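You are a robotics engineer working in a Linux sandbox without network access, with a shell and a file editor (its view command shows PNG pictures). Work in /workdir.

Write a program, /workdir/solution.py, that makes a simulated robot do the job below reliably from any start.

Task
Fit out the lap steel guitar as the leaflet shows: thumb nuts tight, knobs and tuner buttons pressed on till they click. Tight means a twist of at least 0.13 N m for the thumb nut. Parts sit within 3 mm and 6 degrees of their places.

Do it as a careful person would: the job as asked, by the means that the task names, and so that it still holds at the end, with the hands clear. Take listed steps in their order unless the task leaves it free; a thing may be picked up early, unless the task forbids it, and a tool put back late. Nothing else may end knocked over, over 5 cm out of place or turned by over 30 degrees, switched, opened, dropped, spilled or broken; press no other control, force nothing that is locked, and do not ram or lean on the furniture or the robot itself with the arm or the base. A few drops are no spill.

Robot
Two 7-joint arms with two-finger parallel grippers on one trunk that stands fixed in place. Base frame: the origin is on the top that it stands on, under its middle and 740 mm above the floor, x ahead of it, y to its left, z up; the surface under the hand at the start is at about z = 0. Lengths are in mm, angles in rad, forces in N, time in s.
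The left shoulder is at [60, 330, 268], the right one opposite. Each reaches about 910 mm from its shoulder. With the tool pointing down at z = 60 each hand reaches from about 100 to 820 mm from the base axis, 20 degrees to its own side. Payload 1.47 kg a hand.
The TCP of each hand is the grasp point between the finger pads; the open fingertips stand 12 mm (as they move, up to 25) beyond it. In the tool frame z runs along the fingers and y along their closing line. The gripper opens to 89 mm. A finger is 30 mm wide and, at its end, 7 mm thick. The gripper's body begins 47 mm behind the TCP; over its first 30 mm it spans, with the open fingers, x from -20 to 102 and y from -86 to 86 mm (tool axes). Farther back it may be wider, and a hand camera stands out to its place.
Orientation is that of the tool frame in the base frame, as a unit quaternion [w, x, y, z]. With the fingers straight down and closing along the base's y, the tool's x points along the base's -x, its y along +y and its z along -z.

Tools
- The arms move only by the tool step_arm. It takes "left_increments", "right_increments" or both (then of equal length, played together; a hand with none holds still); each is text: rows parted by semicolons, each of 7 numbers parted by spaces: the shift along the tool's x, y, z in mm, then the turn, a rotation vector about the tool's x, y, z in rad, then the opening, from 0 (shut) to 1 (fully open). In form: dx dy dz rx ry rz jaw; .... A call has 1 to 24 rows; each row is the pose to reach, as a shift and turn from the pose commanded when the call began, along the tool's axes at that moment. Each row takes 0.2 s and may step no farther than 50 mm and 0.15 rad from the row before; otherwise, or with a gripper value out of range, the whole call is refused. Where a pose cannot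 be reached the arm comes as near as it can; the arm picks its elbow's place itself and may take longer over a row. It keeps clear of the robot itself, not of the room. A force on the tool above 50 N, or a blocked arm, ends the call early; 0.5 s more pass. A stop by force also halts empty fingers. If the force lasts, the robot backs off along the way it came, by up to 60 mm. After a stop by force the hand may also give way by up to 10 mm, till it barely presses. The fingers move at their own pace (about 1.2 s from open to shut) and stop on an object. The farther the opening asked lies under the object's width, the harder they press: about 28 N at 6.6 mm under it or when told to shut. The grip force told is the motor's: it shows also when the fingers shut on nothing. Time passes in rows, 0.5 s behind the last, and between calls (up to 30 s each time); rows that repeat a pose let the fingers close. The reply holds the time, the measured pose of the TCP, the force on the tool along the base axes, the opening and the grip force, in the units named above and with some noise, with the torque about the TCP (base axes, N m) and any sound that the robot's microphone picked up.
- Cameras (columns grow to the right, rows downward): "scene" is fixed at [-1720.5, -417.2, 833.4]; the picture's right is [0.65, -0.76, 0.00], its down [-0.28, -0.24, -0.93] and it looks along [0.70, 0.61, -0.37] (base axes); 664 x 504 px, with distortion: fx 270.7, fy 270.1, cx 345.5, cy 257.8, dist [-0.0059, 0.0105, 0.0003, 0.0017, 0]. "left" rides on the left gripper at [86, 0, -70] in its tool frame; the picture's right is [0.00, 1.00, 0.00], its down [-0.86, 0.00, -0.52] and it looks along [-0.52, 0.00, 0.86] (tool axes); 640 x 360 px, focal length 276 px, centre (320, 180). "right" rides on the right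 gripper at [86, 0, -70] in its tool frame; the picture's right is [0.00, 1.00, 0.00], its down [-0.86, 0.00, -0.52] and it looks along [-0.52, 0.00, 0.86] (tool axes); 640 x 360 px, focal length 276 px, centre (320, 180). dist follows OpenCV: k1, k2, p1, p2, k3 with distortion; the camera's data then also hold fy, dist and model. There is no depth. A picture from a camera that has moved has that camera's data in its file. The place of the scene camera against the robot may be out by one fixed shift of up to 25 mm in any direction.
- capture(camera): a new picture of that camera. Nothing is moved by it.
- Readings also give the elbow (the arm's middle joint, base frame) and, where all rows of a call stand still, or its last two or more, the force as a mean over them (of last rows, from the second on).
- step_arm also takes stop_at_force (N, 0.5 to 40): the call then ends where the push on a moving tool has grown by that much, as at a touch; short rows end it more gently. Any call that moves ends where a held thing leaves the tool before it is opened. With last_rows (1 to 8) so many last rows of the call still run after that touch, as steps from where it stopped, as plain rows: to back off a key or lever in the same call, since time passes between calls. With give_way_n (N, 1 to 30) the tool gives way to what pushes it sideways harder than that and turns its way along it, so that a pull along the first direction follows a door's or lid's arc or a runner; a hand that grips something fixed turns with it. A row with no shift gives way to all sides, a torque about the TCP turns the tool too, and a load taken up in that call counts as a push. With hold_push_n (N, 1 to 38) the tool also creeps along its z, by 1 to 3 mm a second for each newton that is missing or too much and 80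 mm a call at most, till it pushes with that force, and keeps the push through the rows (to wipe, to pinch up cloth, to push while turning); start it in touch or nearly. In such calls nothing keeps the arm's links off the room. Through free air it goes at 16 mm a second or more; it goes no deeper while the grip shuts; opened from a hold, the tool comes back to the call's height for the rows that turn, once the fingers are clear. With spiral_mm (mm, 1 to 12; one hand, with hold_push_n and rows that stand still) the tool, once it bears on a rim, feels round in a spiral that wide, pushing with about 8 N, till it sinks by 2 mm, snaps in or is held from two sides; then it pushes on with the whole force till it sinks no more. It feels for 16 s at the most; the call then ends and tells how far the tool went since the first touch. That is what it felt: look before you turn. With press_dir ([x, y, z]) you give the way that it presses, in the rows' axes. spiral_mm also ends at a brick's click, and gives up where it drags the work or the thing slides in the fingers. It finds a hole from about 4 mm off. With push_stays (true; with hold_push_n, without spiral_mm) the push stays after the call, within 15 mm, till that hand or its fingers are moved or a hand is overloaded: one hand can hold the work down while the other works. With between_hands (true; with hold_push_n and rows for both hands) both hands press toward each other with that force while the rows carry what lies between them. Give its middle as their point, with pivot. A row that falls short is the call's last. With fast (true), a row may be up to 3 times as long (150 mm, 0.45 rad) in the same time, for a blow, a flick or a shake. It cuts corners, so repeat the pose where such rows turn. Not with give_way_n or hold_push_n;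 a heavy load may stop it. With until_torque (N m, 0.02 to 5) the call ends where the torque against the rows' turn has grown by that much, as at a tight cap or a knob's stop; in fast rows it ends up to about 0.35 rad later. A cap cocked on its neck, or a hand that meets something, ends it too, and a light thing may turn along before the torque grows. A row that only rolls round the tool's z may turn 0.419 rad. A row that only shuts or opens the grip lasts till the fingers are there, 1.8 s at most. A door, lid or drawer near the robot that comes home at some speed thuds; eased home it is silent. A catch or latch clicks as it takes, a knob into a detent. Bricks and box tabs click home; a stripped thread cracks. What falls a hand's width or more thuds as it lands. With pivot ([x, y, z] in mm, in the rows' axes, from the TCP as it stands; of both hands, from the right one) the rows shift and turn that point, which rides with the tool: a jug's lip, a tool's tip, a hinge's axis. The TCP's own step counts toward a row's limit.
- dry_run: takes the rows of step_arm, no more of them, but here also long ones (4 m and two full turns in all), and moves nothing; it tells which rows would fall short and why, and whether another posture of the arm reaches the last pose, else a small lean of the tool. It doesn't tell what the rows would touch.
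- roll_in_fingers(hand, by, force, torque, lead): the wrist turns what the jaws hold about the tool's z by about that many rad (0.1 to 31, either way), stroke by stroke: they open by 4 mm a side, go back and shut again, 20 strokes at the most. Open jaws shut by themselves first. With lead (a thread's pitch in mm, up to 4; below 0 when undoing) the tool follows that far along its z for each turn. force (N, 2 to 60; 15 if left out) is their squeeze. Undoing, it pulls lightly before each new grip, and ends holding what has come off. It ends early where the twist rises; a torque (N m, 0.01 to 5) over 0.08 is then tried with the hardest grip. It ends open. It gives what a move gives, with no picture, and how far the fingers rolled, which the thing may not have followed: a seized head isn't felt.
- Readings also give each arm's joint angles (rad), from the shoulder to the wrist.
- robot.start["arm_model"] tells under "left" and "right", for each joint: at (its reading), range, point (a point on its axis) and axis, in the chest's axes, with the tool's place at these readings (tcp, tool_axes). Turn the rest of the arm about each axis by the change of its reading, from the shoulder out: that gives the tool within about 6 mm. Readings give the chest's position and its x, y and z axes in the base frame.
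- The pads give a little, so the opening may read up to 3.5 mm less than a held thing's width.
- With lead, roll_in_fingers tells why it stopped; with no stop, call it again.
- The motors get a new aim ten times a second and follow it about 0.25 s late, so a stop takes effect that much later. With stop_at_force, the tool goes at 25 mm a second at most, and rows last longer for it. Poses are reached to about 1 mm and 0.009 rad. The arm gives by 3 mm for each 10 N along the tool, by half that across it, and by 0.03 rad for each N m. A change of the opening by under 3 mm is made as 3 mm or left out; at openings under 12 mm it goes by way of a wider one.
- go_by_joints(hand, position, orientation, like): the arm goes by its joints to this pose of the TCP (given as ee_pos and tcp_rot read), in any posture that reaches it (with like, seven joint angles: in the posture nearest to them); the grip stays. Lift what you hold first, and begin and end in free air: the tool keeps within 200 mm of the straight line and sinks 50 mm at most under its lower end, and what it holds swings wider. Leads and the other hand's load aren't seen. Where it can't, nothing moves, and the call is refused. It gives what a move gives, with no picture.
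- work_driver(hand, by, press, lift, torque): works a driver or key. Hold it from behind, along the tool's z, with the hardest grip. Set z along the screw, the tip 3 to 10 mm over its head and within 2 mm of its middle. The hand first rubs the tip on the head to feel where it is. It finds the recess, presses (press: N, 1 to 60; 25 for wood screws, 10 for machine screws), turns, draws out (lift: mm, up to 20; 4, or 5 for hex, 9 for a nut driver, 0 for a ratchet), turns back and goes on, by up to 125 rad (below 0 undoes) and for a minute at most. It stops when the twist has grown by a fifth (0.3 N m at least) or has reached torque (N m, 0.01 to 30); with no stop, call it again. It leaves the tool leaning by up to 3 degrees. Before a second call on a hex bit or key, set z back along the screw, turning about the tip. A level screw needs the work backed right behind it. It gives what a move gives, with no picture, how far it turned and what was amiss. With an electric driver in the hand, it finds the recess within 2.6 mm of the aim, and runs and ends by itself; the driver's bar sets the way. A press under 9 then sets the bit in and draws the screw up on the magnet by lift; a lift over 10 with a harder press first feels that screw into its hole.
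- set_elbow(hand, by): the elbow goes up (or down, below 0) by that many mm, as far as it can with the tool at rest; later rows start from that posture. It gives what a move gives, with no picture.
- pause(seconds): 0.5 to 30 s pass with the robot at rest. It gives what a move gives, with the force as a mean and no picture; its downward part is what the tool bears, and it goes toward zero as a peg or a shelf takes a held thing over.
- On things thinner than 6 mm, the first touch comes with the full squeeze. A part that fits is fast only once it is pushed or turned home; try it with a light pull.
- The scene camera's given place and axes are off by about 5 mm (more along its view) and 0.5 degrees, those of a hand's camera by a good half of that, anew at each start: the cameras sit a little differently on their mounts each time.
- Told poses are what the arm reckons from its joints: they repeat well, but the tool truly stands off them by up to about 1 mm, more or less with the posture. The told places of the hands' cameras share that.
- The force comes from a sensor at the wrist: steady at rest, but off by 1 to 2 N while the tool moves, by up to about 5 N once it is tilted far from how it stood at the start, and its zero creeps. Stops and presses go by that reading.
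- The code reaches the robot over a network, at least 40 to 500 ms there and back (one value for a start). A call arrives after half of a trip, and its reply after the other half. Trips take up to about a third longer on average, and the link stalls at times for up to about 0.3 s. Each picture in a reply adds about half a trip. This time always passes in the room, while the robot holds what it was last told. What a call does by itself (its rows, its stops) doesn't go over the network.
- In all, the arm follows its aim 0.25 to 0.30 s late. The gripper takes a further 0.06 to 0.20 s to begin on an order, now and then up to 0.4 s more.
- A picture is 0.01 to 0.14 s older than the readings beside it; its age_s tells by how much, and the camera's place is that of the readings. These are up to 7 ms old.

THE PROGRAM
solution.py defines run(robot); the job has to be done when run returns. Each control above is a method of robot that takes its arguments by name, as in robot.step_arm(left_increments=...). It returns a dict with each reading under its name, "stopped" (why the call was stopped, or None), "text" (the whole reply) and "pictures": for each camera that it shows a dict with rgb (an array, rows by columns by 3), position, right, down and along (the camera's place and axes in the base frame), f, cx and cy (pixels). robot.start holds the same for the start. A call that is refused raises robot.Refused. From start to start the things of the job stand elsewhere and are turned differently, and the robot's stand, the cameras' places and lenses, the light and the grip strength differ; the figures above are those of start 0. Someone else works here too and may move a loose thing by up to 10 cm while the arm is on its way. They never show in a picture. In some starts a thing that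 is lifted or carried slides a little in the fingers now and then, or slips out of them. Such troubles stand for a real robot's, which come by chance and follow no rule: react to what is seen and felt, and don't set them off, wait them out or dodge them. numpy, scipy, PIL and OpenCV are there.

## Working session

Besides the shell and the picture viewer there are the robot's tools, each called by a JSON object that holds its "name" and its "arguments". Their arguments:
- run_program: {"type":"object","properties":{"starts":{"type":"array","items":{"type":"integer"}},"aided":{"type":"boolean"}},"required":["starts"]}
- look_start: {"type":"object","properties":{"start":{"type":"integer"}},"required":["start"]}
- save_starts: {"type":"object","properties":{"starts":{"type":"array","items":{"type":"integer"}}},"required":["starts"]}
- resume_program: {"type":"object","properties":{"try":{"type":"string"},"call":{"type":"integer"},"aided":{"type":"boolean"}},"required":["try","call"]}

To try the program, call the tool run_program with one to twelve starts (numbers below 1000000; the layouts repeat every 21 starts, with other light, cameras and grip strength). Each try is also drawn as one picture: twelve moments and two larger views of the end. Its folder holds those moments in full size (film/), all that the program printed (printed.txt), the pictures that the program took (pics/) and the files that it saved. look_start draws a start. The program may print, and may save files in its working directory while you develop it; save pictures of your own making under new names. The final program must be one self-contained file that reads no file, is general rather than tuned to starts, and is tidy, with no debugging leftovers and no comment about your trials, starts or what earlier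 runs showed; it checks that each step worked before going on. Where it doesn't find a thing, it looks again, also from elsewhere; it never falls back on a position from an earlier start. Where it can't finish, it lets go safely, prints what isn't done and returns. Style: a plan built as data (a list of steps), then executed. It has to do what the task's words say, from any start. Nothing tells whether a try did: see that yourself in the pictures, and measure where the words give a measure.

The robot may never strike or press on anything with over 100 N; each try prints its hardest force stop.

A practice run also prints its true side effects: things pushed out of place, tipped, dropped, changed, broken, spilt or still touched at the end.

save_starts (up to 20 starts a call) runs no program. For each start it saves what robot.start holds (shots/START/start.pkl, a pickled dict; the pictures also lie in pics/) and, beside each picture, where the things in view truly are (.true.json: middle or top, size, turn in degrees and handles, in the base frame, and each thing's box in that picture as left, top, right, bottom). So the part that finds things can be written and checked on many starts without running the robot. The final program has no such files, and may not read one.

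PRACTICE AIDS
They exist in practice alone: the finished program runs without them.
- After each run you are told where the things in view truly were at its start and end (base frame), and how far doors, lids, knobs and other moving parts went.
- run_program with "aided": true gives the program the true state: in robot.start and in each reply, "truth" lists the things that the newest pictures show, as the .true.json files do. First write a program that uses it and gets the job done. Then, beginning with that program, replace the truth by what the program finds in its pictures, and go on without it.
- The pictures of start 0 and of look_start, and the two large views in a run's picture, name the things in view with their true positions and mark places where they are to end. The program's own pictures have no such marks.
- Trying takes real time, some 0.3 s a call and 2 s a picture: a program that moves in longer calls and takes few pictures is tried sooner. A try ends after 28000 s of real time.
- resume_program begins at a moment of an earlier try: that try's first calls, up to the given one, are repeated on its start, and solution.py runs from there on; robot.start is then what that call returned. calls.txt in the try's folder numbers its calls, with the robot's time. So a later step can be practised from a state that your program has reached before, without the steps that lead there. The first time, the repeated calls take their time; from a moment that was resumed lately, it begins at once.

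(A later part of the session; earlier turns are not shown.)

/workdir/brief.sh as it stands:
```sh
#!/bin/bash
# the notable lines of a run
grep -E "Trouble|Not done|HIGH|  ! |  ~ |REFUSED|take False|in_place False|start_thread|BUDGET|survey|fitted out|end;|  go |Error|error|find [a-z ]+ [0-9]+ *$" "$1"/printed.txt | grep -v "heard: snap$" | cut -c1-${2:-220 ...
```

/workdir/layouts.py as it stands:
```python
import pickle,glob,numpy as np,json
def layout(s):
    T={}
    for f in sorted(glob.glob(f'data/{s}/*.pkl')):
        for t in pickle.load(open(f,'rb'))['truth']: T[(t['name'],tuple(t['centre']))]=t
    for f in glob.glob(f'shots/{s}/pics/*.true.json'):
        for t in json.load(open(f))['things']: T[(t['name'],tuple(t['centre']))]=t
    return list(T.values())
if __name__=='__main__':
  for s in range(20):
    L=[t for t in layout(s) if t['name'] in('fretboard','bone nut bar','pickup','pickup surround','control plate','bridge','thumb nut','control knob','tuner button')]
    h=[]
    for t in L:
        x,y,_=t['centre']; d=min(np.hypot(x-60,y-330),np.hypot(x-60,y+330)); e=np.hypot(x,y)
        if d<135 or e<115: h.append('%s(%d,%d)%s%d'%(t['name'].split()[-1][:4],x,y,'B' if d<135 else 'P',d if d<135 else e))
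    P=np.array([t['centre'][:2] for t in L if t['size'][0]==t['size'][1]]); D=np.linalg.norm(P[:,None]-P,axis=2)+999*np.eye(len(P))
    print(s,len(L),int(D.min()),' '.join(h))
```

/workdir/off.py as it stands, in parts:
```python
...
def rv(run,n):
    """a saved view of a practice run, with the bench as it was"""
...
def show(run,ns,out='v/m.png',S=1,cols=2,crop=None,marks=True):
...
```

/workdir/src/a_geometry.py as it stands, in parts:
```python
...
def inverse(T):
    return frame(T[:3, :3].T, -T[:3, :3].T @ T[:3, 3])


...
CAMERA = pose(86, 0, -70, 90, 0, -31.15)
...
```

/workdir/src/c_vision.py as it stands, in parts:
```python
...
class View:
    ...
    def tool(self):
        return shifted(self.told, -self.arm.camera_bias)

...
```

```bash
cd /workdir; for k in 3 5 6; do echo "=== $k"; ./brief.sh runs/023_start$k 200 | head -50; done
```

```text
=== 3
[ 21   27.2]     find tin of wax 8 
[ 34   47.7]   survey body (321.7 105.3 -0.0 y-0.0 t0.0) err[-0.3  0.3 -0. ] tilt 0 mounts [array([ 0.11,  3.14, -1.51]), array([ 1.  ,  1.83, -4.06])] (cpu 26.6)
[ 36   72.5] REFUSED go_by_joints it found no way there; nothing moved
[ 35   72.5]   ! go go_by_joints was refused: it found no way there; nothing moved
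[ 35   72.5]   ! take go_by_joints was refused: it found no way there; nothing moved
Trouble with the fretboard at (0, 32) on the body: go_by_joints was refused: it found no way there; nothing moved.
[ 36   72.5] REFUSED go_by_joints it found no way there; nothing moved
[ 35   72.5]   ! go go_by_joints was refused: it found no way there; nothing moved
[ 35   72.5]   ! take go_by_joints was refused: it found no way there; nothing moved
Trouble with the fretboard at (0, 32) on the body: go_by_joints was refused: it found no way there; nothing moved.
[ 36   72.5] REFUSED go_by_joints it found no way there; nothing moved
[ 35   72.5]   ! go go_by_joints was refused: it found no way there; nothing moved
[ 35   72.5]   ! take go_by_joints was refused: it found no way there; nothing moved
Trouble with the fretboard at (0, 32) on the body: go_by_joints was refused: it found no way there; nothing moved.
[ 36   72.5] REFUSED go_by_joints it found no way there; nothing moved
[ 35   72.5]   ! go go_by_joints was refused: it found no way there; nothing moved
[ 35   72.5]   ! take go_by_joints was refused: it found no way there; nothing moved
Trouble with the fretboard at (0, 32) on the body: go_by_joints was refused: it found no way there; nothing moved.
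[110  171.1] REFUSED go_by_joints it found no way there; nothing moved
[109  171.1]   ! go go_by_joints was refused: it found no way there; nothing moved
[109  171.1]   ! take go_by_joints was refused: it found no way there; nothing moved
Trouble with the bridge at (0, -337) on the body: go_by_joints was refused: it found no way there; nothing moved.
[110  171.1] REFUSED go_by_joints it found no way there; nothing moved
[109  171.1]   ! go go_by_joints was refused: it found no way there; nothing moved
[109  171.1]   ! take go_by_joints was refused: it found no way there; nothing moved
Trouble with the bridge at (0, -337) on the body: go_by_joints was refused: it found no way there; nothing moved.
[144  222.7]   start_thread True bottom 56.5 F [1.8 0.2 0.5] 
[182  278.9]   start_thread True bottom 56.3 F [ 2.   3.  -0.6] 
[186  280.9] REFUSED go_by_joints it found no way there; nothing moved
[185  280.9]   ! go go_by_joints was refused: it found no way there; nothing moved
[185  280.9]   ! take go_by_joints was refused: it found no way there; nothing moved
Trouble with the control knob at (64, -217) on the body: go_by_joints was refused: it found no way there; nothing moved.
[197  300.9] REFUSED go_by_joints it found no way there; nothing moved
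[196  300.9]   ! go go_by_joints was refused: it found no way there; nothing moved
Trouble with the control knob at (64, -217) on the body: go_by_joints was refused: it found no way there; nothing moved.
[198  300.9] REFUSED go_by_joints it found no way there; nothing moved
[197  300.9]   ! go go_by_joints was refused: it found no way there; nothing moved
[200  305.4]     find control knob 1 
[200  305.4]   take False opening 38.7 
[256  372.9] REFUSED go_by_joints it found no way there; nothing moved
[255  372.9]   ! go go_by_joints was refused: it found no way there; nothing moved
[255  372.9]   ! take go_by_joints was refused: it found no way there; nothing moved
Trouble with the control knob at (64, -277) on the body: go_by_joints was refused: it found no way there; nothing moved.
[256  372.9] REFUSED go_by_joints it found no way there; nothing moved
[255  372.9]   ! go go_by_joints was refused: it found no way there; nothing moved
[255  372.9]   ! take go_by_joints was refused: it found no way there; nothing moved
Trouble with the control knob at (64, -277) on the body: go_by_joints was refused: it found no way there; nothing moved.
[256  372.9] REFUSED go_by_joints it found no way there; nothing moved
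[255  372.9]   ! go go_by_joints was refused: it found no way there; nothing moved
[255  372.9]   ! take go_by_joints was refused: it found no way there; nothing moved
=== 5
[ 34   50.4]   survey body (371.6 55.3 0.0 y-0.0 t0.0) err[-0.4  0.3  0. ] tilt 0 mounts [array([-2.16,  1.29,  9.98]), array([2.43, 2.53, 3.44])] (cpu 26.0)
[140  227.6]   lower gap 9.71 at (371.5 -281.9 40.2 y179.9 t0.0) off [ 0.62 -0.02] F [-0.1 -0.2  0.7]  <<<<< HIGH 
[153  244.2] REFUSED go_by_joints it found no way there; nothing moved
[152  244.2]   ! go go_by_joints was refused: it found no way there; nothing moved
[152  244.2]   ! take go_by_joints was refused: it found no way there; nothing moved
Trouble with the thumb nut at (-30, -337) on the body: go_by_joints was refused: it found no way there; nothing moved.
[153  244.2] REFUSED go_by_joints it found no way there; nothing moved
[152  244.2]   ! go go_by_joints was refused: it found no way there; nothing moved
[152  244.2]   ! take go_by_joints was refused: it found no way there; nothing moved
Trouble with the thumb nut at (-30, -337) on the body: go_by_joints was refused: it found no way there; nothing moved.
[153  244.2] REFUSED go_by_joints it found no way there; nothing moved
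[152  244.2]   ! go go_by_joints was refused: it found no way there; nothing moved
[152  244.2]   ! take go_by_joints was refused: it found no way there; nothing moved
Trouble with the thumb nut at (-30, -337) on the body: go_by_joints was refused: it found no way there; nothing moved.
[153  244.2] REFUSED go_by_joints it found no way there; nothing moved
[152  244.2]   ! go go_by_joints was refused: it found no way there; nothing moved
[152  244.2]   ! take go_by_joints was refused: it found no way there; nothing moved
Trouble with the thumb nut at (-30, -337) on the body: go_by_joints was refused: it found no way there; nothing moved.
[153  244.2] REFUSED go_by_joints it found no way there; nothing moved
[152  244.2]   ! go go_by_joints was refused: it found no way there; nothing moved
[152  244.2]   ! take go_by_joints was refused: it found no way there; nothing moved
Trouble with the thumb nut at (30, -337) on the body: go_by_joints was refused: it found no way there; nothing moved.
[153  244.2] REFUSED go_by_joints it found no way there; nothing moved
[152  244.2]   ! go go_by_joints was refused: it found no way there; nothing moved
[152  244.2]   ! take go_by_joints was refused: it found no way there; nothing moved
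Trouble with the thumb nut at (30, -337) on the body: go_by_joints was refused: it found no way there; nothing moved.
[153  244.2] REFUSED go_by_joints it found no way there; nothing moved
[152  244.2]   ! go go_by_joints was refused: it found no way there; nothing moved
[152  244.2]   ! take go_by_joints was refused: it found no way there; nothing moved
Trouble with the thumb nut at (30, -337) on the body: go_by_joints was refused: it found no way there; nothing moved.
[153  244.2] REFUSED go_by_joints it found no way there; nothing moved
[152  244.2]   ! go go_by_joints was refused: it found no way there; nothing moved
[152  244.2]   ! take go_by_joints was refused: it found no way there; nothing moved
Trouble with the thumb nut at (30, -337) on the body: go_by_joints was refused: it found no way there; nothing moved.
[153  252.9]   go left (178.0 -76.8 100.0 y-75.0 t0.0) wanted [ 1.29  0.05  0.    2.39 -0.    0.7  -0.02] got [ 1.04  0.05  0.24  2.39 -0.02  0.7  -0.01] (178.0 -77.2 99.7 y-74.9 t0.3) 
[186  292.1] REFUSED go_by_joints it found no way there; nothing moved
[185  292.1]   ! go go_by_joints was refused: it found no way there; nothing moved
[185  292.1]   ! take go_by_joints was refused: it found no way there; nothing moved
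Trouble with the control knob at (64, -277) on the body: go_by_joints was refused: it found no way there; nothing moved.
Not done: the thumb nut at (-30, -337) on the body.
Not done: the thumb nut at (30, -337) on the body.
[467  674.6] end; real 930 s
=== 6
[ 34   53.3]   survey body (372.0 54.8 -0.0 y-0.1 t0.0)  mounts [array([-0.67, -2.77, -2.77]), array([3.05, 3.74, 3.33])] (cpu 27.1)
[ 67  126.3]   lower gap 9.08 at (372.1 299.6 31.8 y179.9 t0.0) off [-0.35 -0.19] F [0.1 0.5 0.2]  <<<<< HIGH 
[ 75  135.9]   lower gap 8.83 at (372.4 299.8 31.9 y179.9 t0.0) off [ 0.48 -0.31] F [ 0.3 -0.1  0.7]  <<<<< HIGH 
[ 76  139.6]   ~ step_arm the left tool went since the first touch: [0.2, 0.2, -7.0] | stopped in row 2 (left hand): it sank and bears again, or is held from two sides; the commanded pose is now the m
[ 85  152.4]   lower gap 2.07 at (372.4 299.8 31.9 y179.9 t0.0) off [1.41 0.21] F [ 2.4 -0.5  0.6]  <<<<< HIGH 
[ 86  169.7]   ~ step_arm the left tool went since the first touch: [-5.0, -4.1, -0.7]
[ 97  184.0]   lower gap 1.41 at (366.0 294.2 31.9 y-179.4 t0.0) off [ 0.8  -0.14] F [ 2.2 -2.4  0. ]  <<<<< HIGH 
[ 98  201.3]   ~ step_arm the left tool went since the first touch: [-3.0, 2.2, -0.4]
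[178  315.2] REFUSED go_by_joints it found no way there; nothing moved
[177  315.2]   ! go go_by_joints was refused: it found no way there; nothing moved
[177  315.2]   ! take go_by_joints was refused: it found no way there; nothing moved
Trouble with the thumb nut at (-30, -337) on the body: go_by_joints was refused: it found no way there; nothing moved.
[178  315.2] REFUSED go_by_joints it found no way there; nothing moved
[177  315.2]   ! go go_by_joints was refused: it found no way there; nothing moved
[177  315.2]   ! take go_by_joints was refused: it found no way there; nothing moved
Trouble with the thumb nut at (-30, -337) on the body: go_by_joints was refused: it found no way there; nothing moved.
[178  315.2] REFUSED go_by_joints it found no way there; nothing moved
[177  315.2]   ! go go_by_joints was refused: it found no way there; nothing moved
[177  315.2]   ! take go_by_joints was refused: it found no way there; nothing moved
Trouble with the thumb nut at (-30, -337) on the body: go_by_joints was refused: it found no way there; nothing moved.
[178  315.2] REFUSED go_by_joints it found no way there; nothing moved
[177  315.2]   ! go go_by_joints was refused: it found no way there; nothing moved
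[177  315.2]   ! take go_by_joints was refused: it found no way there; nothing moved
Trouble with the thumb nut at (-30, -337) on the body: go_by_joints was refused: it found no way there; nothing moved.
[178  315.2] REFUSED go_by_joints it found no way there; nothing moved
[177  315.2]   ! go go_by_joints was refused: it found no way there; nothing moved
[177  315.2]   ! take go_by_joints was refused: it found no way there; nothing moved
Trouble with the thumb nut at (30, -337) on the body: go_by_joints was refused: it found no way there; nothing moved.
[178  315.2] REFUSED go_by_joints it found no way there; nothing moved
[177  315.2]   ! go go_by_joints was refused: it found no way there; nothing moved
[177  315.2]   ! take go_by_joints was refused: it found no way there; nothing moved
Trouble with the thumb nut at (30, -337) on the body: go_by_joints was refused: it found no way there; nothing moved.
[178  315.2] REFUSED go_by_joints it found no way there; nothing moved
[177  315.2]   ! go go_by_joints was refused: it found no way there; nothing moved
[177  315.2]   ! take go_by_joints was refused: it found no way there; nothing moved
Trouble with the thumb nut at (30, -337) on the body: go_by_joints was refused: it found no way there; nothing moved.
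[178  315.2] REFUSED go_by_joints it found no way there; nothing moved
[177  315.2]   ! go go_by_joints was refused: it found no way there; nothing moved
[177  315.2]   ! take go_by_joints was refused: it found no way there; nothing moved
Trouble with the thumb nut at (30, -337) on the body: go_by_joints was refused: it found no way there; nothing moved.
[384  613.2]   take False opening 32.0 
[493  767.2]   take False opening 32.3 
Not done: the thumb nut at (-30, -337) on the body.
Not done: the thumb nut at (30, -337) on the body.
[521  804.3] end; real 1063 s
```

```bash
cd /workdir; for d in runs/021_* runs/022_* runs/023_*; do echo "== $d"; grep -E "choose|REFUSED" $d/printed.txt | awk '/choose/{if(c!="")print (r?"XX ":"ok ") c; c=$0; r=0} /REFUSED/{r=1} END{print (r?"XX ":"ok ") c}' | grep "^XX" | sed -e 's/(cpu.*//' -e 's/\[.*choose//' | uniq | cut -c1-150; done
```

```text
== runs/021_start0
XX  right tuner button at (95.5 157.9 0.0 y0.0 t0.0) tool (95.5 157.9 33.0 y90.0 t0.0) lean 0 w 16 open 32 RELAY 
== runs/022_start1
== runs/022_start2
== runs/023_start10
XX  left control plate at (168.7 -257.2 12.0 y90.5 t0.0) tool (168.6 -248.5 39.7 y-89.5 t10.0) lean -10 w 28 open 44  
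XX  left control plate at (168.7 -257.2 12.0 y90.5 t0.0) tool (168.6 -248.5 39.7 y90.5 t10.0) lean 10 w 28 open 44  
XX  left control plate at (168.7 -257.2 12.0 y90.5 t0.0) tool (168.6 -248.5 39.7 y-89.5 t10.0) lean -10 w 28 open 44  
XX  right tuner button at (118.1 157.0 -0.0 y-0.0 t0.0) tool (118.1 157.0 33.0 y90.0 t0.0) lean 0 w 16 open 32  
XX  right tuner button at (118.1 157.0 -0.0 y-0.0 t0.0) tool (118.1 157.0 33.0 y60.0 t0.0) lean 0 w 16 open 32  
XX  right tuner button at (118.1 157.0 -0.0 y-0.0 t0.0) tool (118.1 157.0 33.0 y120.0 t0.0) lean 0 w 16 open 32  
XX  right tuner button at (118.1 157.0 -0.0 y-0.0 t0.0) tool (118.1 157.0 33.0 y30.0 t0.0) lean 0 w 16 open 32  
XX  right tuner button at (118.1 157.0 -0.0 y-0.0 t0.0) tool (118.1 157.0 33.0 y90.0 t0.0) lean 0 w 16 open 32 RELAY 
XX  right tuner button at (118.1 157.0 -0.0 y-0.0 t0.0) tool (118.1 157.0 33.0 y60.0 t0.0) lean 0 w 16 open 32 RELAY 
XX  right tuner button at (118.1 157.0 -0.0 y-0.0 t0.0) tool (118.1 157.0 33.0 y120.0 t0.0) lean 0 w 16 open 32 RELAY 
XX  right tuner button at (118.1 157.0 -0.0 y-0.0 t0.0) tool (118.1 157.0 33.0 y30.0 t0.0) lean 0 w 16 open 32 RELAY 
XX  right tuner button at (118.1 157.0 -0.0 y-0.0 t0.0) tool (118.1 157.0 33.0 y90.0 t0.0) lean 0 w 16 open 32  
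XX  right tuner button at (118.1 157.0 -0.0 y-0.0 t0.0) tool (118.1 157.0 33.0 y60.0 t0.0) lean 0 w 16 open 32  
XX  right tuner button at (118.1 157.0 -0.0 y-0.0 t0.0) tool (118.1 157.0 33.0 y120.0 t0.0) lean 0 w 16 open 32  
XX  right tuner button at (118.1 157.0 -0.0 y-0.0 t0.0) tool (118.1 157.0 33.0 y30.0 t0.0) lean 0 w 16 open 32  
XX  right tuner button at (118.1 157.0 -0.0 y-0.0 t0.0) tool (118.1 157.0 33.0 y90.0 t0.0) lean 0 w 16 open 32  
XX  right tuner button at (118.1 157.0 -0.0 y-0.0 t0.0) tool (118.1 157.0 33.0 y60.0 t0.0) lean 0 w 16 open 32  
XX  right tuner button at (118.1 157.0 -0.0 y-0.0 t0.0) tool (118.1 157.0 33.0 y120.0 t0.0) lean 0 w 16 open 32  
XX  right tuner button at (118.1 157.0 -0.0 y-0.0 t0.0) tool (118.1 157.0 33.0 y30.0 t0.0) lean 0 w 16 open 32  
== runs/023_start3
XX  right fretboard at (210.1 285.2 12.0 y90.0 t0.0) tool (210.1 285.2 34.4 y90.0 t0.0) lean 0 w 58 open 74  
XX  right fretboard at (210.1 285.2 12.0 y90.0 t0.0) tool (210.1 285.2 34.4 y-90.0 t0.0) lean 0 w 58 open 74  
XX  right fretboard at (210.1 285.2 12.0 y90.0 t0.0) tool (210.1 244.2 34.4 y90.0 t0.0) lean 0 w 58 open 74  
XX  right fretboard at (210.1 285.2 12.0 y90.0 t0.0) tool (210.1 285.2 34.4 y90.0 t0.0) lean 0 w 58 open 74  
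XX  left bridge at (198.1 -250.6 0.0 y98.3 t0.0) tool (198.1 -250.6 27.9 y-81.7 t0.0) lean 0 w 26 open 35  
XX  left bridge at (198.1 -250.6 0.0 y98.3 t0.0) tool (198.1 -250.6 16.9 y8.3 t0.0) lean 0 w 84 open 88  
XX  right control knob at (87.1 -28.5 0.0 y0.0 t0.0) tool (92.4 -37.7 30.6 y-60.0 t25.0) lean 25 w 23 open 39 RELAY 
XX  left control knob at (87.1 -28.5 0.0 y0.0 t0.0) tool (92.4 -37.7 30.6 y-60.0 t25.0) lean 25 w 23 open 39 RELAY 
XX  left control knob at (203.7 -232.1 0.0 y0.0 t0.0) tool (203.7 -232.1 32.9 y-15.0 t0.0) lean 0 w 23 open 39  
XX  left control knob at (203.7 -232.1 0.0 y0.0 t0.0) tool (203.7 -232.1 32.9 y-165.0 t0.0) lean 0 w 23 open 39  
XX  left control knob at (203.7 -232.1 0.0 y0.0 t0.0) tool (203.7 -232.1 32.9 y15.0 t0.0) lean 0 w 23 open 39  
XX  left control knob at (203.7 -232.1 0.0 y0.0 t0.0) tool (203.7 -232.1 32.9 y165.0 t0.0) lean 0 w 23 open 39  
== runs/023_start4
== runs/023_start5
XX  left thumb nut at (111.4 -165.7 0.0 y-0.0 t0.0) tool (111.4 -165.7 32.0 y-90.0 t0.0) lean 0 w 18 open 34  
XX  left thumb nut at (111.4 -165.7 0.0 y-0.0 t0.0) tool (111.4 -165.7 32.0 y-60.0 t0.0) lean 0 w 18 open 34  
XX  left thumb nut at (111.4 -165.7 0.0 y-0.0 t0.0) tool (111.4 -165.7 32.0 y-135.0 t0.0) lean 0 w 18 open 34  
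XX  left thumb nut at (111.4 -165.7 0.0 y-0.0 t0.0) tool (111.4 -165.7 32.0 y-30.0 t0.0) lean 0 w 18 open 34  
XX  left thumb nut at (111.4 -165.7 0.0 y-0.0 t0.0) tool (111.4 -165.7 32.0 y-90.0 t0.0) lean 0 w 18 open 34 RELAY 
XX  left thumb nut at (111.4 -165.7 0.0 y-0.0 t0.0) tool (111.4 -165.7 32.0 y-60.0 t0.0) lean 0 w 18 open 34 RELAY 
XX  left thumb nut at (111.4 -165.7 0.0 y-0.0 t0.0) tool (111.4 -165.7 32.0 y-135.0 t0.0) lean 0 w 18 open 34 RELAY 
XX  left thumb nut at (111.4 -165.7 0.0 y-0.0 t0.0) tool (111.4 -165.7 32.0 y-30.0 t0.0) lean 0 w 18 open 34 RELAY 
XX  right control knob at (200.7 40.6 0.0 y-0.0 t0.0) tool (200.7 40.6 33.0 y75.0 t0.0) lean 0 w 23 open 39  
== runs/023_start6
XX  left thumb nut at (132.9 -197.4 -0.0 y-0.0 t0.0) tool (132.9 -197.4 32.0 y-75.0 t0.0) lean 0 w 18 open 34  
XX  left thumb nut at (132.9 -197.4 -0.0 y-0.0 t0.0) tool (132.9 -197.4 32.0 y-45.0 t0.0) lean 0 w 18 open 34  
XX  left thumb nut at (132.9 -197.4 -0.0 y-0.0 t0.0) tool (132.9 -197.4 32.0 y-15.0 t0.0) lean 0 w 18 open 34  
XX  left thumb nut at (132.9 -197.4 -0.0 y-0.0 t0.0) tool (132.9 -197.4 32.0 y-150.0 t0.0) lean 0 w 18 open 34  
XX  left thumb nut at (132.9 -197.4 -0.0 y-0.0 t0.0) tool (132.9 -197.4 32.0 y-75.0 t0.0) lean 0 w 18 open 34 RELAY 
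XX  left thumb nut at (132.9 -197.4 -0.0 y-0.0 t0.0) tool (132.9 -197.4 32.0 y-45.0 t0.0) lean 0 w 18 open 34 RELAY 
XX  left thumb nut at (132.9 -197.4 -0.0 y-0.0 t0.0) tool (132.9 -197.4 32.0 y-15.0 t0.0) lean 0 w 18 open 34 RELAY 
XX  left thumb nut at (132.9 -197.4 -0.0 y-0.0 t0.0) tool (132.9 -197.4 32.0 y-150.0 t0.0) lean 0 w 18 open 34 RELAY 
== runs/023_start7
XX  left bridge at (183.9 -317.5 0.0 y83.7 t0.0) tool (184.2 -315.0 31.5 y-96.3 t20.0) lean -20 w 26 open 42  
XX  left bridge at (183.9 -317.5 0.0 y83.7 t0.0) tool (184.2 -315.0 31.5 y83.7 t20.0) lean 20 w 26 open 42  
XX  left bridge at (183.9 -317.5 0.0 y83.7 t0.0) tool (187.0 -289.9 31.5 y-96.3 t20.0) lean -20 w 26 open 42  
XX  right tuner button at (121.3 205.6 0.0 y-0.0 t0.0) tool (121.3 205.6 33.0 y75.0 t0.0) lean 0 w 16 open 32  
XX  right tuner button at (121.3 205.6 0.0 y-0.0 t0.0) tool (121.3 205.6 33.0 y45.0 t0.0) lean 0 w 16 open 32  
XX  right tuner button at (121.3 205.6 0.0 y-0.0 t0.0) tool (121.3 205.6 33.0 y15.0 t0.0) lean 0 w 16 open 32  
XX  right tuner button at (121.3 205.6 0.0 y-0.0 t0.0) tool (121.3 205.6 33.0 y150.0 t0.0) lean 0 w 16 open 32  
XX  right tuner button at (121.3 205.6 0.0 y-0.0 t0.0) tool (121.3 205.6 33.0 y75.0 t0.0) lean 0 w 16 open 32 RELAY 
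XX  right tuner button at (121.3 205.6 0.0 y-0.0 t0.0) tool (121.3 205.6 33.0 y45.0 t0.0) lean 0 w 16 open 32 RELAY 
XX  right tuner button at (121.3 205.6 0.0 y-0.0 t0.0) tool (121.3 205.6 33.0 y15.0 t0.0) lean 0 w 16 open 32 RELAY 
XX  right tuner button at (121.3 205.6 0.0 y-0.0 t0.0) tool (121.3 205.6 33.0 y150.0 t0.0) lean 0 w 16 open 32 RELAY 
XX  right tuner button at (121.3 205.6 0.0 y-0.0 t0.0) tool (121.3 205.6 33.0 y75.0 t0.0) lean 0 w 16 open 32 RELAY 
XX  right tuner button at (121.3 205.6 0.0 y-0.0 t0.0) tool (121.3 205.6 33.0 y45.0 t0.0) lean 0 w 16 open 32 RELAY 
XX  right tuner button at (121.3 205.6 0.0 y-0.0 t0.0) tool (121.3 205.6 33.0 y15.0 t0.0) lean 0 w 16 open 32 RELAY 
XX  right tuner button at (121.3 205.6 0.0 y-0.0 t0.0) tool (121.3 205.6 33.0 y150.0 t0.0) lean 0 w 16 open 32 RELAY 
XX  right tuner button at (121.3 205.6 0.0 y-0.0 t0.0) tool (121.3 205.6 33.0 y75.0 t0.0) lean 0 w 16 open 32  
XX  right tuner button at (121.3 205.6 0.0 y-0.0 t0.0) tool (121.3 205.6 33.0 y45.0 t0.0) lean 0 w 16 open 32  
XX  right tuner button at (121.3 205.6 0.0 y-0.0 t0.0) tool (121.3 205.6 33.0 y15.0 t0.0) lean 0 w 16 open 32  
XX  right tuner button at (121.3 205.6 0.0 y-0.0 t0.0) tool (121.3 205.6 33.0 y150.0 t0.0) lean 0 w 16 open 32  
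== runs/023_start8
XX  right tuner button at (61.2 193.6 0.0 y-0.0 t0.0) tool (67.4 191.9 32.2 y-15.0 t15.0) lean 15 w 16 open 32 RELAY 
XX  right tuner button at (61.2 193.6 0.0 y-0.0 t0.0) tool (67.4 195.2 32.2 y15.0 t15.0) lean 15 w 16 open 32 RELAY 
XX  right tuner button at (61.2 193.6 0.0 y-0.0 t0.0) tool (73.6 186.4 30.1 y-30.0 t35.0) lean 35 w 16 open 32 RELAY 
== runs/023_start9
XX  left pickup surround at (153.3 -192.9 0.0 y78.1 t0.0) tool (153.3 -192.9 25.7 y-101.9 t0.0) lean 0 w 42 open 58  
XX  left pickup surround at (153.3 -192.9 0.0 y78.1 t0.0) tool (153.3 -192.9 25.7 y78.1 t0.0) lean 0 w 42 open 58  
XX  left pickup surround at (153.3 -192.9 0.0 y78.1 t0.0) tool (158.7 -167.1 25.7 y-101.9 t0.0) lean 0 w 42 open 58  
XX  right tuner button at (103.7 188.8 0.0 y-0.0 t0.0) tool (103.7 188.8 33.0 y75.0 t0.0) lean 0 w 16 open 32  
XX  right tuner button at (103.7 188.8 0.0 y-0.0 t0.0) tool (103.7 188.8 33.0 y45.0 t0.0) lean 0 w 16 open 32  
XX  right tuner button at (103.7 188.8 0.0 y-0.0 t0.0) tool (103.7 188.8 33.0 y150.0 t0.0) lean 0 w 16 open 32  
XX  right tuner button at (103.7 188.8 0.0 y-0.0 t0.0) tool (103.7 188.8 33.0 y15.0 t0.0) lean 0 w 16 open 32  
XX  right tuner button at (103.7 188.8 0.0 y-0.0 t0.0) tool (103.7 188.8 33.0 y75.0 t0.0) lean 0 w 16 open 32 RELAY 
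XX  right tuner button at (103.7 188.8 0.0 y-0.0 t0.0) tool (103.7 188.8 33.0 y45.0 t0.0) lean 0 w 16 open 32 RELAY 
XX  right tuner button at (103.7 188.8 0.0 y-0.0 t0.0) tool (103.7 188.8 33.0 y150.0 t0.0) lean 0 w 16 open 32 RELAY 
XX  right tuner button at (103.7 188.8 0.0 y-0.0 t0.0) tool (103.7 188.8 33.0 y15.0 t0.0) lean 0 w 16 open 32 RELAY 
XX  right tuner button at (103.7 188.8 0.0 y-0.0 t0.0) tool (103.7 188.8 33.0 y75.0 t0.0) lean 0 w 16 open 32 RELAY 
XX  right tuner button at (103.7 188.8 0.0 y-0.0 t0.0) tool (103.7 188.8 33.0 y45.0 t0.0) lean 0 w 16 open 32 RELAY 
XX  right tuner button at (103.7 188.8 0.0 y-0.0 t0.0) tool (103.7 188.8 33.0 y150.0 t0.0) lean 0 w 16 open 32 RELAY 
XX  right tuner button at (103.7 188.8 0.0 y-0.0 t0.0) tool (103.7 188.8 33.0 y15.0 t0.0) lean 0 w 16 open 32 RELAY 
XX  right tuner button at (103.7 188.8 0.0 y-0.0 t0.0) tool (103.7 188.8 33.0 y75.0 t0.0) lean 0 w 16 open 32  
XX  right tuner button at (103.7 188.8 0.0 y-0.0 t0.0) tool (103.7 188.8 33.0 y45.0 t0.0) lean 0 w 16 open 32  
XX  right tuner button at (103.7 188.8 0.0 y-0.0 t0.0) tool (103.7 188.8 33.0 y150.0 t0.0) lean 0 w 16 open 32  
XX  right tuner button at (103.7 188.8 0.0 y-0.0 t0.0) tool (103.7 188.8 33.0 y15.0 t0.0) lean 0 w 16 open 32  
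```

```bash
cd /workdir; ls runs/023_start5 | head -8; head -c 1500 runs/023_start5/calls.txt; echo
```

```text
calls.txt
film
film.png
pics
printed.txt
solution.py
v005.pkl
v007.pkl
1 3.4 s go_by_joints
2 6.9 s go_by_joints
3 9.0 s step_arm
4 10.5 s go_by_joints
5 10.6 s capture
6 12.5 s go_by_joints
7 12.6 s capture
8 14.4 s go_by_joints
9 14.6 s capture
10 16.2 s go_by_joints
11 16.4 s capture
12 18.6 s step_arm
13 21.5 s go_by_joints
14 23.7 s go_by_joints
15 23.9 s capture
16 25.7 s go_by_joints
17 25.9 s capture
18 27.6 s go_by_joints
19 27.7 s capture
20 29.2 s go_by_joints
21 29.4 s capture
22 35.0 s go_by_joints
23 35.2 s capture
24 37.5 s go_by_joints
25 37.7 s capture
26 40.8 s go_by_joints
27 41.0 s capture
28 43.2 s go_by_joints
29 45.5 s go_by_joints
30 45.6 s capture
31 48.0 s go_by_joints
32 48.1 s capture
33 50.4 s go_by_joints
34 50.6 s capture
35 75.7 s go_by_joints
36 77.6 s step_arm
37 77.8 s capture
38 80.2 s step_arm
39 80.4 s dry_run
40 83.5 s step_arm
41 83.7 s capture
42 87.1 s step_arm
43 88.5 s step_arm
44 90.0 s go_by_joints
45 90.2 s capture
46 91.7 s step_arm
47 93.6 s step_arm
48 94.5 s step_arm
49 97.0 s step_arm
50 98.7 s step_arm
51 99.9 s step_arm
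52 100.1 s capture
53 101.9 s go_by_joints
54 103.4 s step_arm
55 103.6 s capture
56 104.9 s step_arm
57 105.1 s dry_run
58 108.4 s step_arm
59 108.5 s capture
60 110.7 s step_arm
61 112.2 s step_arm
62 114.5 s go_by_joints
63 114.7 s capture
64 115.8 s step_arm
65 117.9 s step_arm
66 120.6 s step_arm
67 121.8 s step_arm
68 122.9 s step_arm
69 123.0 s capture
70 125.3 s go_by_joints
71 128.4 s go_by_joints
72 129.9 s step_arm
73 130.1 s capture
74 131.5 s step_arm
75 131.7 s d
```

```bash
cd /workdir; for k in 3 4 7 8 9 10; do echo "=== $k"; ./brief.sh runs/023_start$k 260 | grep -v -E "was refused|REFUSED|start_thread True|survey" | head -40; done
```

```text
=== 3
[ 21   27.2]     find tin of wax 8 
[200  305.4]     find control knob 1 
[200  305.4]   take False opening 38.7 
[416  580.3]   ! take there is no clear way for the hand
Trouble with the tuner button at (-28, 321) on the body: there is no clear way for the hand.
Not done: the fretboard at (0, 32) on the body.
Not done: the control knob at (64, -277) on the body.
[507  697.6] end; real 944 s
=== 4
[ 83  151.1]   ~ step_arm stopped in row 4 (right hand): the held thing left the tool; the commanded pose is now the measured one
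[ 83  151.1]   ! take the hand was stopped on its way up
Trouble with the pickup at (0, -273) on the body: the hand was stopped on its way up.
[166  278.9]   lower gap 9.32 at (372.0 -281.8 40.2 y-0.1 t0.0) off [-0.02  0.47] F [-0.2  0.1  0.1]  <<<<< HIGH 
[175  289.5]   lower gap 18.78 at (372.2 -282.0 40.0 y-0.1 t0.0) off [-0.51 -0.36] F [-0.6  0.5 -0.3]  <<<<< HIGH 
[176  302.5]   ~ step_arm the right tool went since the first touch: [-3.6, -1.1, -10.4] | stopped in row 2 (right hand): it sank and bears again, or is held from two sides; the commanded pose is now the measured one
The guitar is fitted out.
[549  842.7] end; real 1118 s
=== 7
[153  261.4]   take False opening 42.0 
[170  284.1]   lower gap 9.73 at (321.6 -332.0 40.2 y-0.2 t0.0) off [ 0.45 -0.05] F [-0.4  0.5  0.7]  <<<<< HIGH 
[179  295.6]   lower gap 9.18 at (321.4 -332.1 40.2 y-0.2 t0.0) off [ 0.59 -0.08] F [-0.3  0.6  0.8]  <<<<< HIGH 
[180  299.6]   ~ step_arm the right tool went since the first touch: [-0.7, 0.5, -9.6] | stopped in row 2 (right hand): it sank and bears again, or is held from two sides; the commanded pose is now the measured one
Not done: the tuner button at (28, 285) on the body.
Not done: the tuner button at (-28, 357) on the body.
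Not done: the tuner button at (-28, 321) on the body.
Not done: the tuner button at (-28, 285) on the body.
[373  587.0] end; real 812 s
=== 8
[ 21   31.3]     find tin of wax 8 
[ 51  104.2]   lower gap 3.25 at (373.0 -12.8 40.1 y90.0 t0.0) off [-0.15  0.23] F [-0.2  0.3 -1.1]  <<<<< HIGH 
[155  251.9]   lower gap 8.19 at (371.4 -382.2 40.1 y179.9 t0.0) off [0.55 0.21] F [-0.5 -0.1  0.9]  <<<<< HIGH 
[440  630.9]   ~ step_arm right hand out of reach, approached as far as the arm can: row 3 (row 3: the arm would meet the other arm; short by 10.0 mm and 0.0 rad)
[440  630.9]   ! take a pose was out of reach
Trouble with the tuner button at (-28, 321) on the body: a pose was out of reach.
[441  631.8]   ~ step_arm right hand out of reach, approached as far as the arm can: row 1 (row 1: the arm would meet the other arm; short by 14.0 mm and 0.0 rad)
[444  635.3]     find tuner button 1 
[444  635.3]   take False opening 32.3 
[468  674.0]   take False opening 32.0 
[474  681.6]     find tuner button 1 
[475  683.5]   take False opening 32.0 
[484  693.6]   ! take there is no clear way for the hand
Trouble with the tuner button at (-28, 285) on the body: there is no clear way for the hand.
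[496  715.2]     find tuner button 1 
[496  715.2]   take False opening 32.3 
Not done: the tuner button at (-28, 321) on the body.
[534  765.1] end; real 1041 s
=== 9
[164  271.9]   ! take there is no clear way for the hand
Trouble with the thumb nut at (-30, -337) on the body: there is no clear way for the hand.
[164  271.9]   ! take there is no clear way for the hand
Trouble with the thumb nut at (-30, -337) on the body: there is no clear way for the hand.
[225  361.5]   take False opening 33.6 
[363  543.2]   ~ step_arm heard: snap | stopped in row 9 (left hand): the force on the tool changed by as much as was asked; the commanded pose now lies on the row's line, as far along as the tool got
Not done: the tuner button at (28, 285) on the body.
Not done: the tuner button at (-28, 357) on the body.
Not done: the tuner button at (-28, 321) on the body.
Not done: the tuner button at (-28, 285) on the body.
[371  569.5] end; real 772 s
=== 10
[113  196.2]   ! choose there is no room to grip the pickup surround
Trouble with the pickup surround at (0, -273) on the body: there is no room to grip the pickup surround.
[113  196.2]   ! choose there is no room to grip the pickup surround
Trouble with the pickup surround at (0, -273) on the body: there is no room to grip the pickup surround.
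[113  196.2]   ! choose there is no room to grip the pickup surround
Trouble with the pickup surround at (0, -273) on the body: there is no room to grip the pickup surround.
[113  196.2]   ! choose there is no room to grip the pickup surround
Trouble with the pickup surround at (0, -273) on the body: there is no room to grip the pickup surround.
[140  240.4]   take False opening 33.9 
Not done: the pickup surround at (0, -273) on the body.
Not done: the tuner button at (28, 285) on the body.
Not done: the tuner button at (-28, 357) on the body.
Not done: the tuner button at (-28, 321) on the body.
Not done: the tuner button at (-28, 285) on the body.
[328  519.2] end; real 739 s
```

```bash
cd /workdir; awk '/^\[ 5[5-9]|^\[ [6-9][0-9]|^\[10[0-3]/' runs/023_start6/printed.txt | cut -c1-230
```

```text
[ 58  113.0]     find bone nut bar 1 (167.6 82.1 -0.0 y63.6 t0.0) 0.76(f0.76 s0.86 c0.94) err[-0.4 -1.8 -0.5] tilt 0
[ 60  116.8]   take True opening 8.2 
[ 62  118.9]     see bone nut bar fit 0.79 share 0.77 d [ 1.07 -0.44  0.73] [-0.05  1.17  0.08] err[ 2.5 -0.2  1.9] tilt 0
[ 62  118.9]     see body fit 0.76 share 1.90 d [-0.35 -0.02  0.16] [ 0.01  0.   -0.01] 
[ 62  118.9]   follow_body (371.8 54.6 -0.2 y-0.1 t0.0)  
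[ 67  126.3]   lower gap 9.08 at (372.1 299.6 31.8 y179.9 t0.0) off [-0.35 -0.19] F [0.1 0.5 0.2]  <<<<< HIGH 
[ 70  128.4]     see bone nut bar fit 0.80 share 0.77 d [-0.16 -0.13  0.2 ] [0.02 0.03 0.08] err[ 2.7 -0.2  1.5] tilt 1
[ 70  128.4]     see body fit 0.77 share 1.86 d [0.25 0.17 0.02] [ 0.    0.   -0.02] 
[ 70  128.4]   follow_body (372.0 54.8 -0.1 y-0.1 t0.0)  
[ 75  135.9]   lower gap 8.83 at (372.4 299.8 31.9 y179.9 t0.0) off [ 0.48 -0.31] F [ 0.3 -0.1  0.7]  <<<<< HIGH 
[ 76  139.6]   ~ step_arm the left tool went since the first touch: [0.2, 0.2, -7.0] | stopped in row 2 (left hand): it sank and bears again, or is held from two sides; the commanded pose is now the measured one
[ 79  142.1]     see bone nut bar fit 0.81 share 0.77 d [-0.13 -0.02  0.12] [ 0.03 -0.07  0.08] err[1.9 0.5 1.6] tilt 1
[ 79  142.1]     see body fit 0.75 share 1.87 d [-0.04  0.1  -0.05] [-0.    0.    0.03] 
[ 79  142.1]   follow_body (372.0 54.8 -0.1 y-0.1 t0.0)  
[ 85  152.4]   lower gap 2.07 at (372.4 299.8 31.9 y179.9 t0.0) off [1.41 0.21] F [ 2.4 -0.5  0.6]  <<<<< HIGH 
[ 86  169.7]   ~ step_arm the left tool went since the first touch: [-5.0, -4.1, -0.7]
[ 89  171.9]     see bone nut bar fit 0.71 share 0.77 d [-0.35 -0.25  0.25] [-0.02  0.14 -0.34] err[ 1.1 -0.2  1.3] tilt 4
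[ 89  171.9]     see body fit 0.74 share 1.85 d [-6.33 -5.47 -0.02] [ 0.01 -0.    0.65] 
[ 89  171.9]   follow_body (368.3 49.4 -0.1 y0.5 t0.0)  
[ 91  173.3]     see bone nut bar fit 0.74 share 0.77 d [-0.11 -0.    0.13] [ 0.01 -0.02 -0.21] err[ 1.  -0.2  1. ] tilt 5
[ 91  173.3]     see body fit 0.74 share 1.87 d [-0.09 -0.15 -0.06] [-0.   -0.    0.03] 
[ 91  173.3]   follow_body (368.3 49.2 -0.1 y0.6 t0.0)  
[ 97  184.0]   lower gap 1.41 at (366.0 294.2 31.9 y-179.4 t0.0) off [ 0.8  -0.14] F [ 2.2 -2.4  0. ]  <<<<< HIGH 
[ 98  201.3]   ~ step_arm the left tool went since the first touch: [-3.0, 2.2, -0.4]
[101  204.0]     see body fit 0.71 share 1.91 d [-3.38  2.19  0.05] [ 0.01 -0.    0.29] 
[101  204.0]   follow_body (366.2 51.3 0.0 y0.8 t0.0)  
[101  204.0]   in_place True fit 0.78 share 0.79 col 0.99 d [ 0.43 -0.16  0.72] 0.8deg err[ 0.6 -0.7 -0.5] tilt 0 
[101  204.0]   carry_out the bone nut bar at (0, 245) on the body True  ======== real 343 s (cpu 2.0)
[101  204.0]   choose right pickup at (251.6 -48.6 0.0 y91.1 t0.0) tool (251.6 -48.6 42.0 y91.1 t0.0) lean 0 w 22 open 38  
```

```bash
cd /workdir; sed -n '/^\[ 5[0-8]/p' runs/023_start6/printed.txt | cut -c1-220; python3 -c "
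from off import *
show('023_start6',[55,58,62,79],S=3,crop=(220,90,420,290),cols=2)
"
```

```text
[ 51  104.5]     see body fit 0.77 share 0.33 d [ 0.1  -0.56 -0.4 ] [-0.01  0.   -0.  ] err[ 0.4 -0.8 -0.4] tilt 0
[ 51  104.5]   follow_body (372.3 54.7 -0.3 y-0.0 t0.0) err[ 0.3 -0.3 -0.3] tilt 0 
[ 51  104.5]   in_place True fit 0.86 share 1.00 col 0.62 d [-0.09 -0.52  0.16] 0.2deg err[ 0.3 -0.8 -0.3] tilt 0 
[ 51  104.5]   carry_out the fretboard at (0, 32) on the body True  ======== real 182 s (cpu 2.5)
[ 51  104.5]   choose left bone nut bar at (167.9 83.7 0.0 y63.3 t0.0) tool (167.9 83.7 41.3 y-116.7 t0.0) lean 0 w 8 open 24  
[ 54  107.9]     find bone nut bar 1 (167.6 82.4 -0.0 y63.3 t0.0) 0.86(f0.86 s0.86 c1.00) err[-0.4 -1.6 -0.5] tilt 0
[ 58  113.0]     find bone nut bar 1 (167.6 82.1 -0.0 y63.6 t0.0) 0.76(f0.76 s0.86 c0.94) err[-0.4 -1.8 -0.5] tilt 0Traceback (most recent call last):
  File "<string>", line 3, in <module>
    show('023_start6',[55,58,62,79],S=3,crop=(220,90,420,290),cols=2)
    ~~~~^^^^^^^^^^^^^^^^^^^^^^^^^^^^^^^^^^^^^^^^^^^^^^^^^^^^^^^^^^^^^
  File "/workdir/off.py", line 39, in show
    v=rv(run,n); b=v.b; im=cv2.resize(v.d['pic']['rgb'][:,:,::-1],None,fx=S,fy=S,interpolation=cv2.INTER_CUBIC); im=(255*(im/255)**.75).astype('u1')
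  File "/workdir/off.py", line 28, in rv
    d=pickle.load(open(glob.glob(f'runs/{run}*/v{n:03d}.pkl')[0],'rb')); a=Stub(d['side']); a.opening=d['opening']; a.mount=d['mount']; a.camera_bias=d['bias']; a.table_colour=d['table']
                       ~~~~~~~~~~~~~~~~~~~~~~~~~~~~~~~~~~~~~~^^^
IndexError: list index out of range
```

View /workdir/v/m.png

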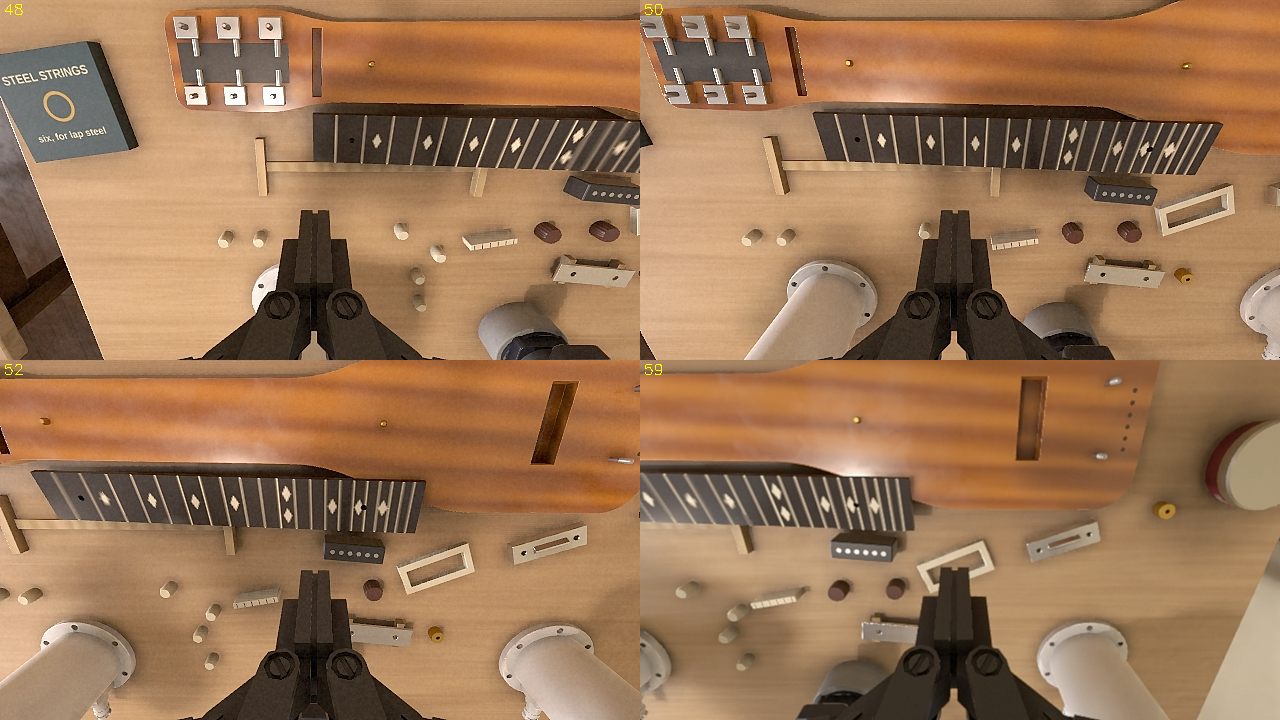

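```bash
cd /workdir; python3 -c "
from off import *
show('023_start6',[54,58,62,79],S=3,crop=(220,90,420,290),cols=2)
for n in (54,58,62,70,79):
    v=rv('023_start6',n); print(n,[ (t['centre'],t['size'],t['yaw'],t['tilt']) for t in v.d['truth'] if 'bar' in t['name']], v.tool[:3,3], v.focal, v.d['pic'].get('age_s'))
print(inverse(CAMERA)@v.arm.mount)
"
```

```text
54 [([168.0, 84.0, 12.0], [8.0, 58.0, 23.0], -27.0, 0)] [167.28  83.36 100.46] 276.4 0.025
58 [([168.0, 84.0, 12.0], [8.0, 58.0, 23.0], -27.0, 0)] [167.41  82.61  41.04] 276.4 0.028
62 [([371.0, 301.0, 85.0], [8.0, 58.0, 23.0], 90.0, 0)] [371.26 300.35 117.19] 276.4 0.023
70 [([369.0, 300.0, 86.0], [8.0, 58.0, 23.0], 90.0, 1)] [370.18 299.08 117.93] 276.4 0.013
79 [([370.0, 299.0, 85.0], [8.0, 58.0, 23.0], 90.0, 1)] [370.62 298.88 117.21] 276.4 0.032
[[ 1.    0.    0.   -0.67]
 [-0.    1.    0.   -2.77]
 [-0.   -0.    1.   -2.77]
 [ 0.    0.    0.    1.  ]]
```

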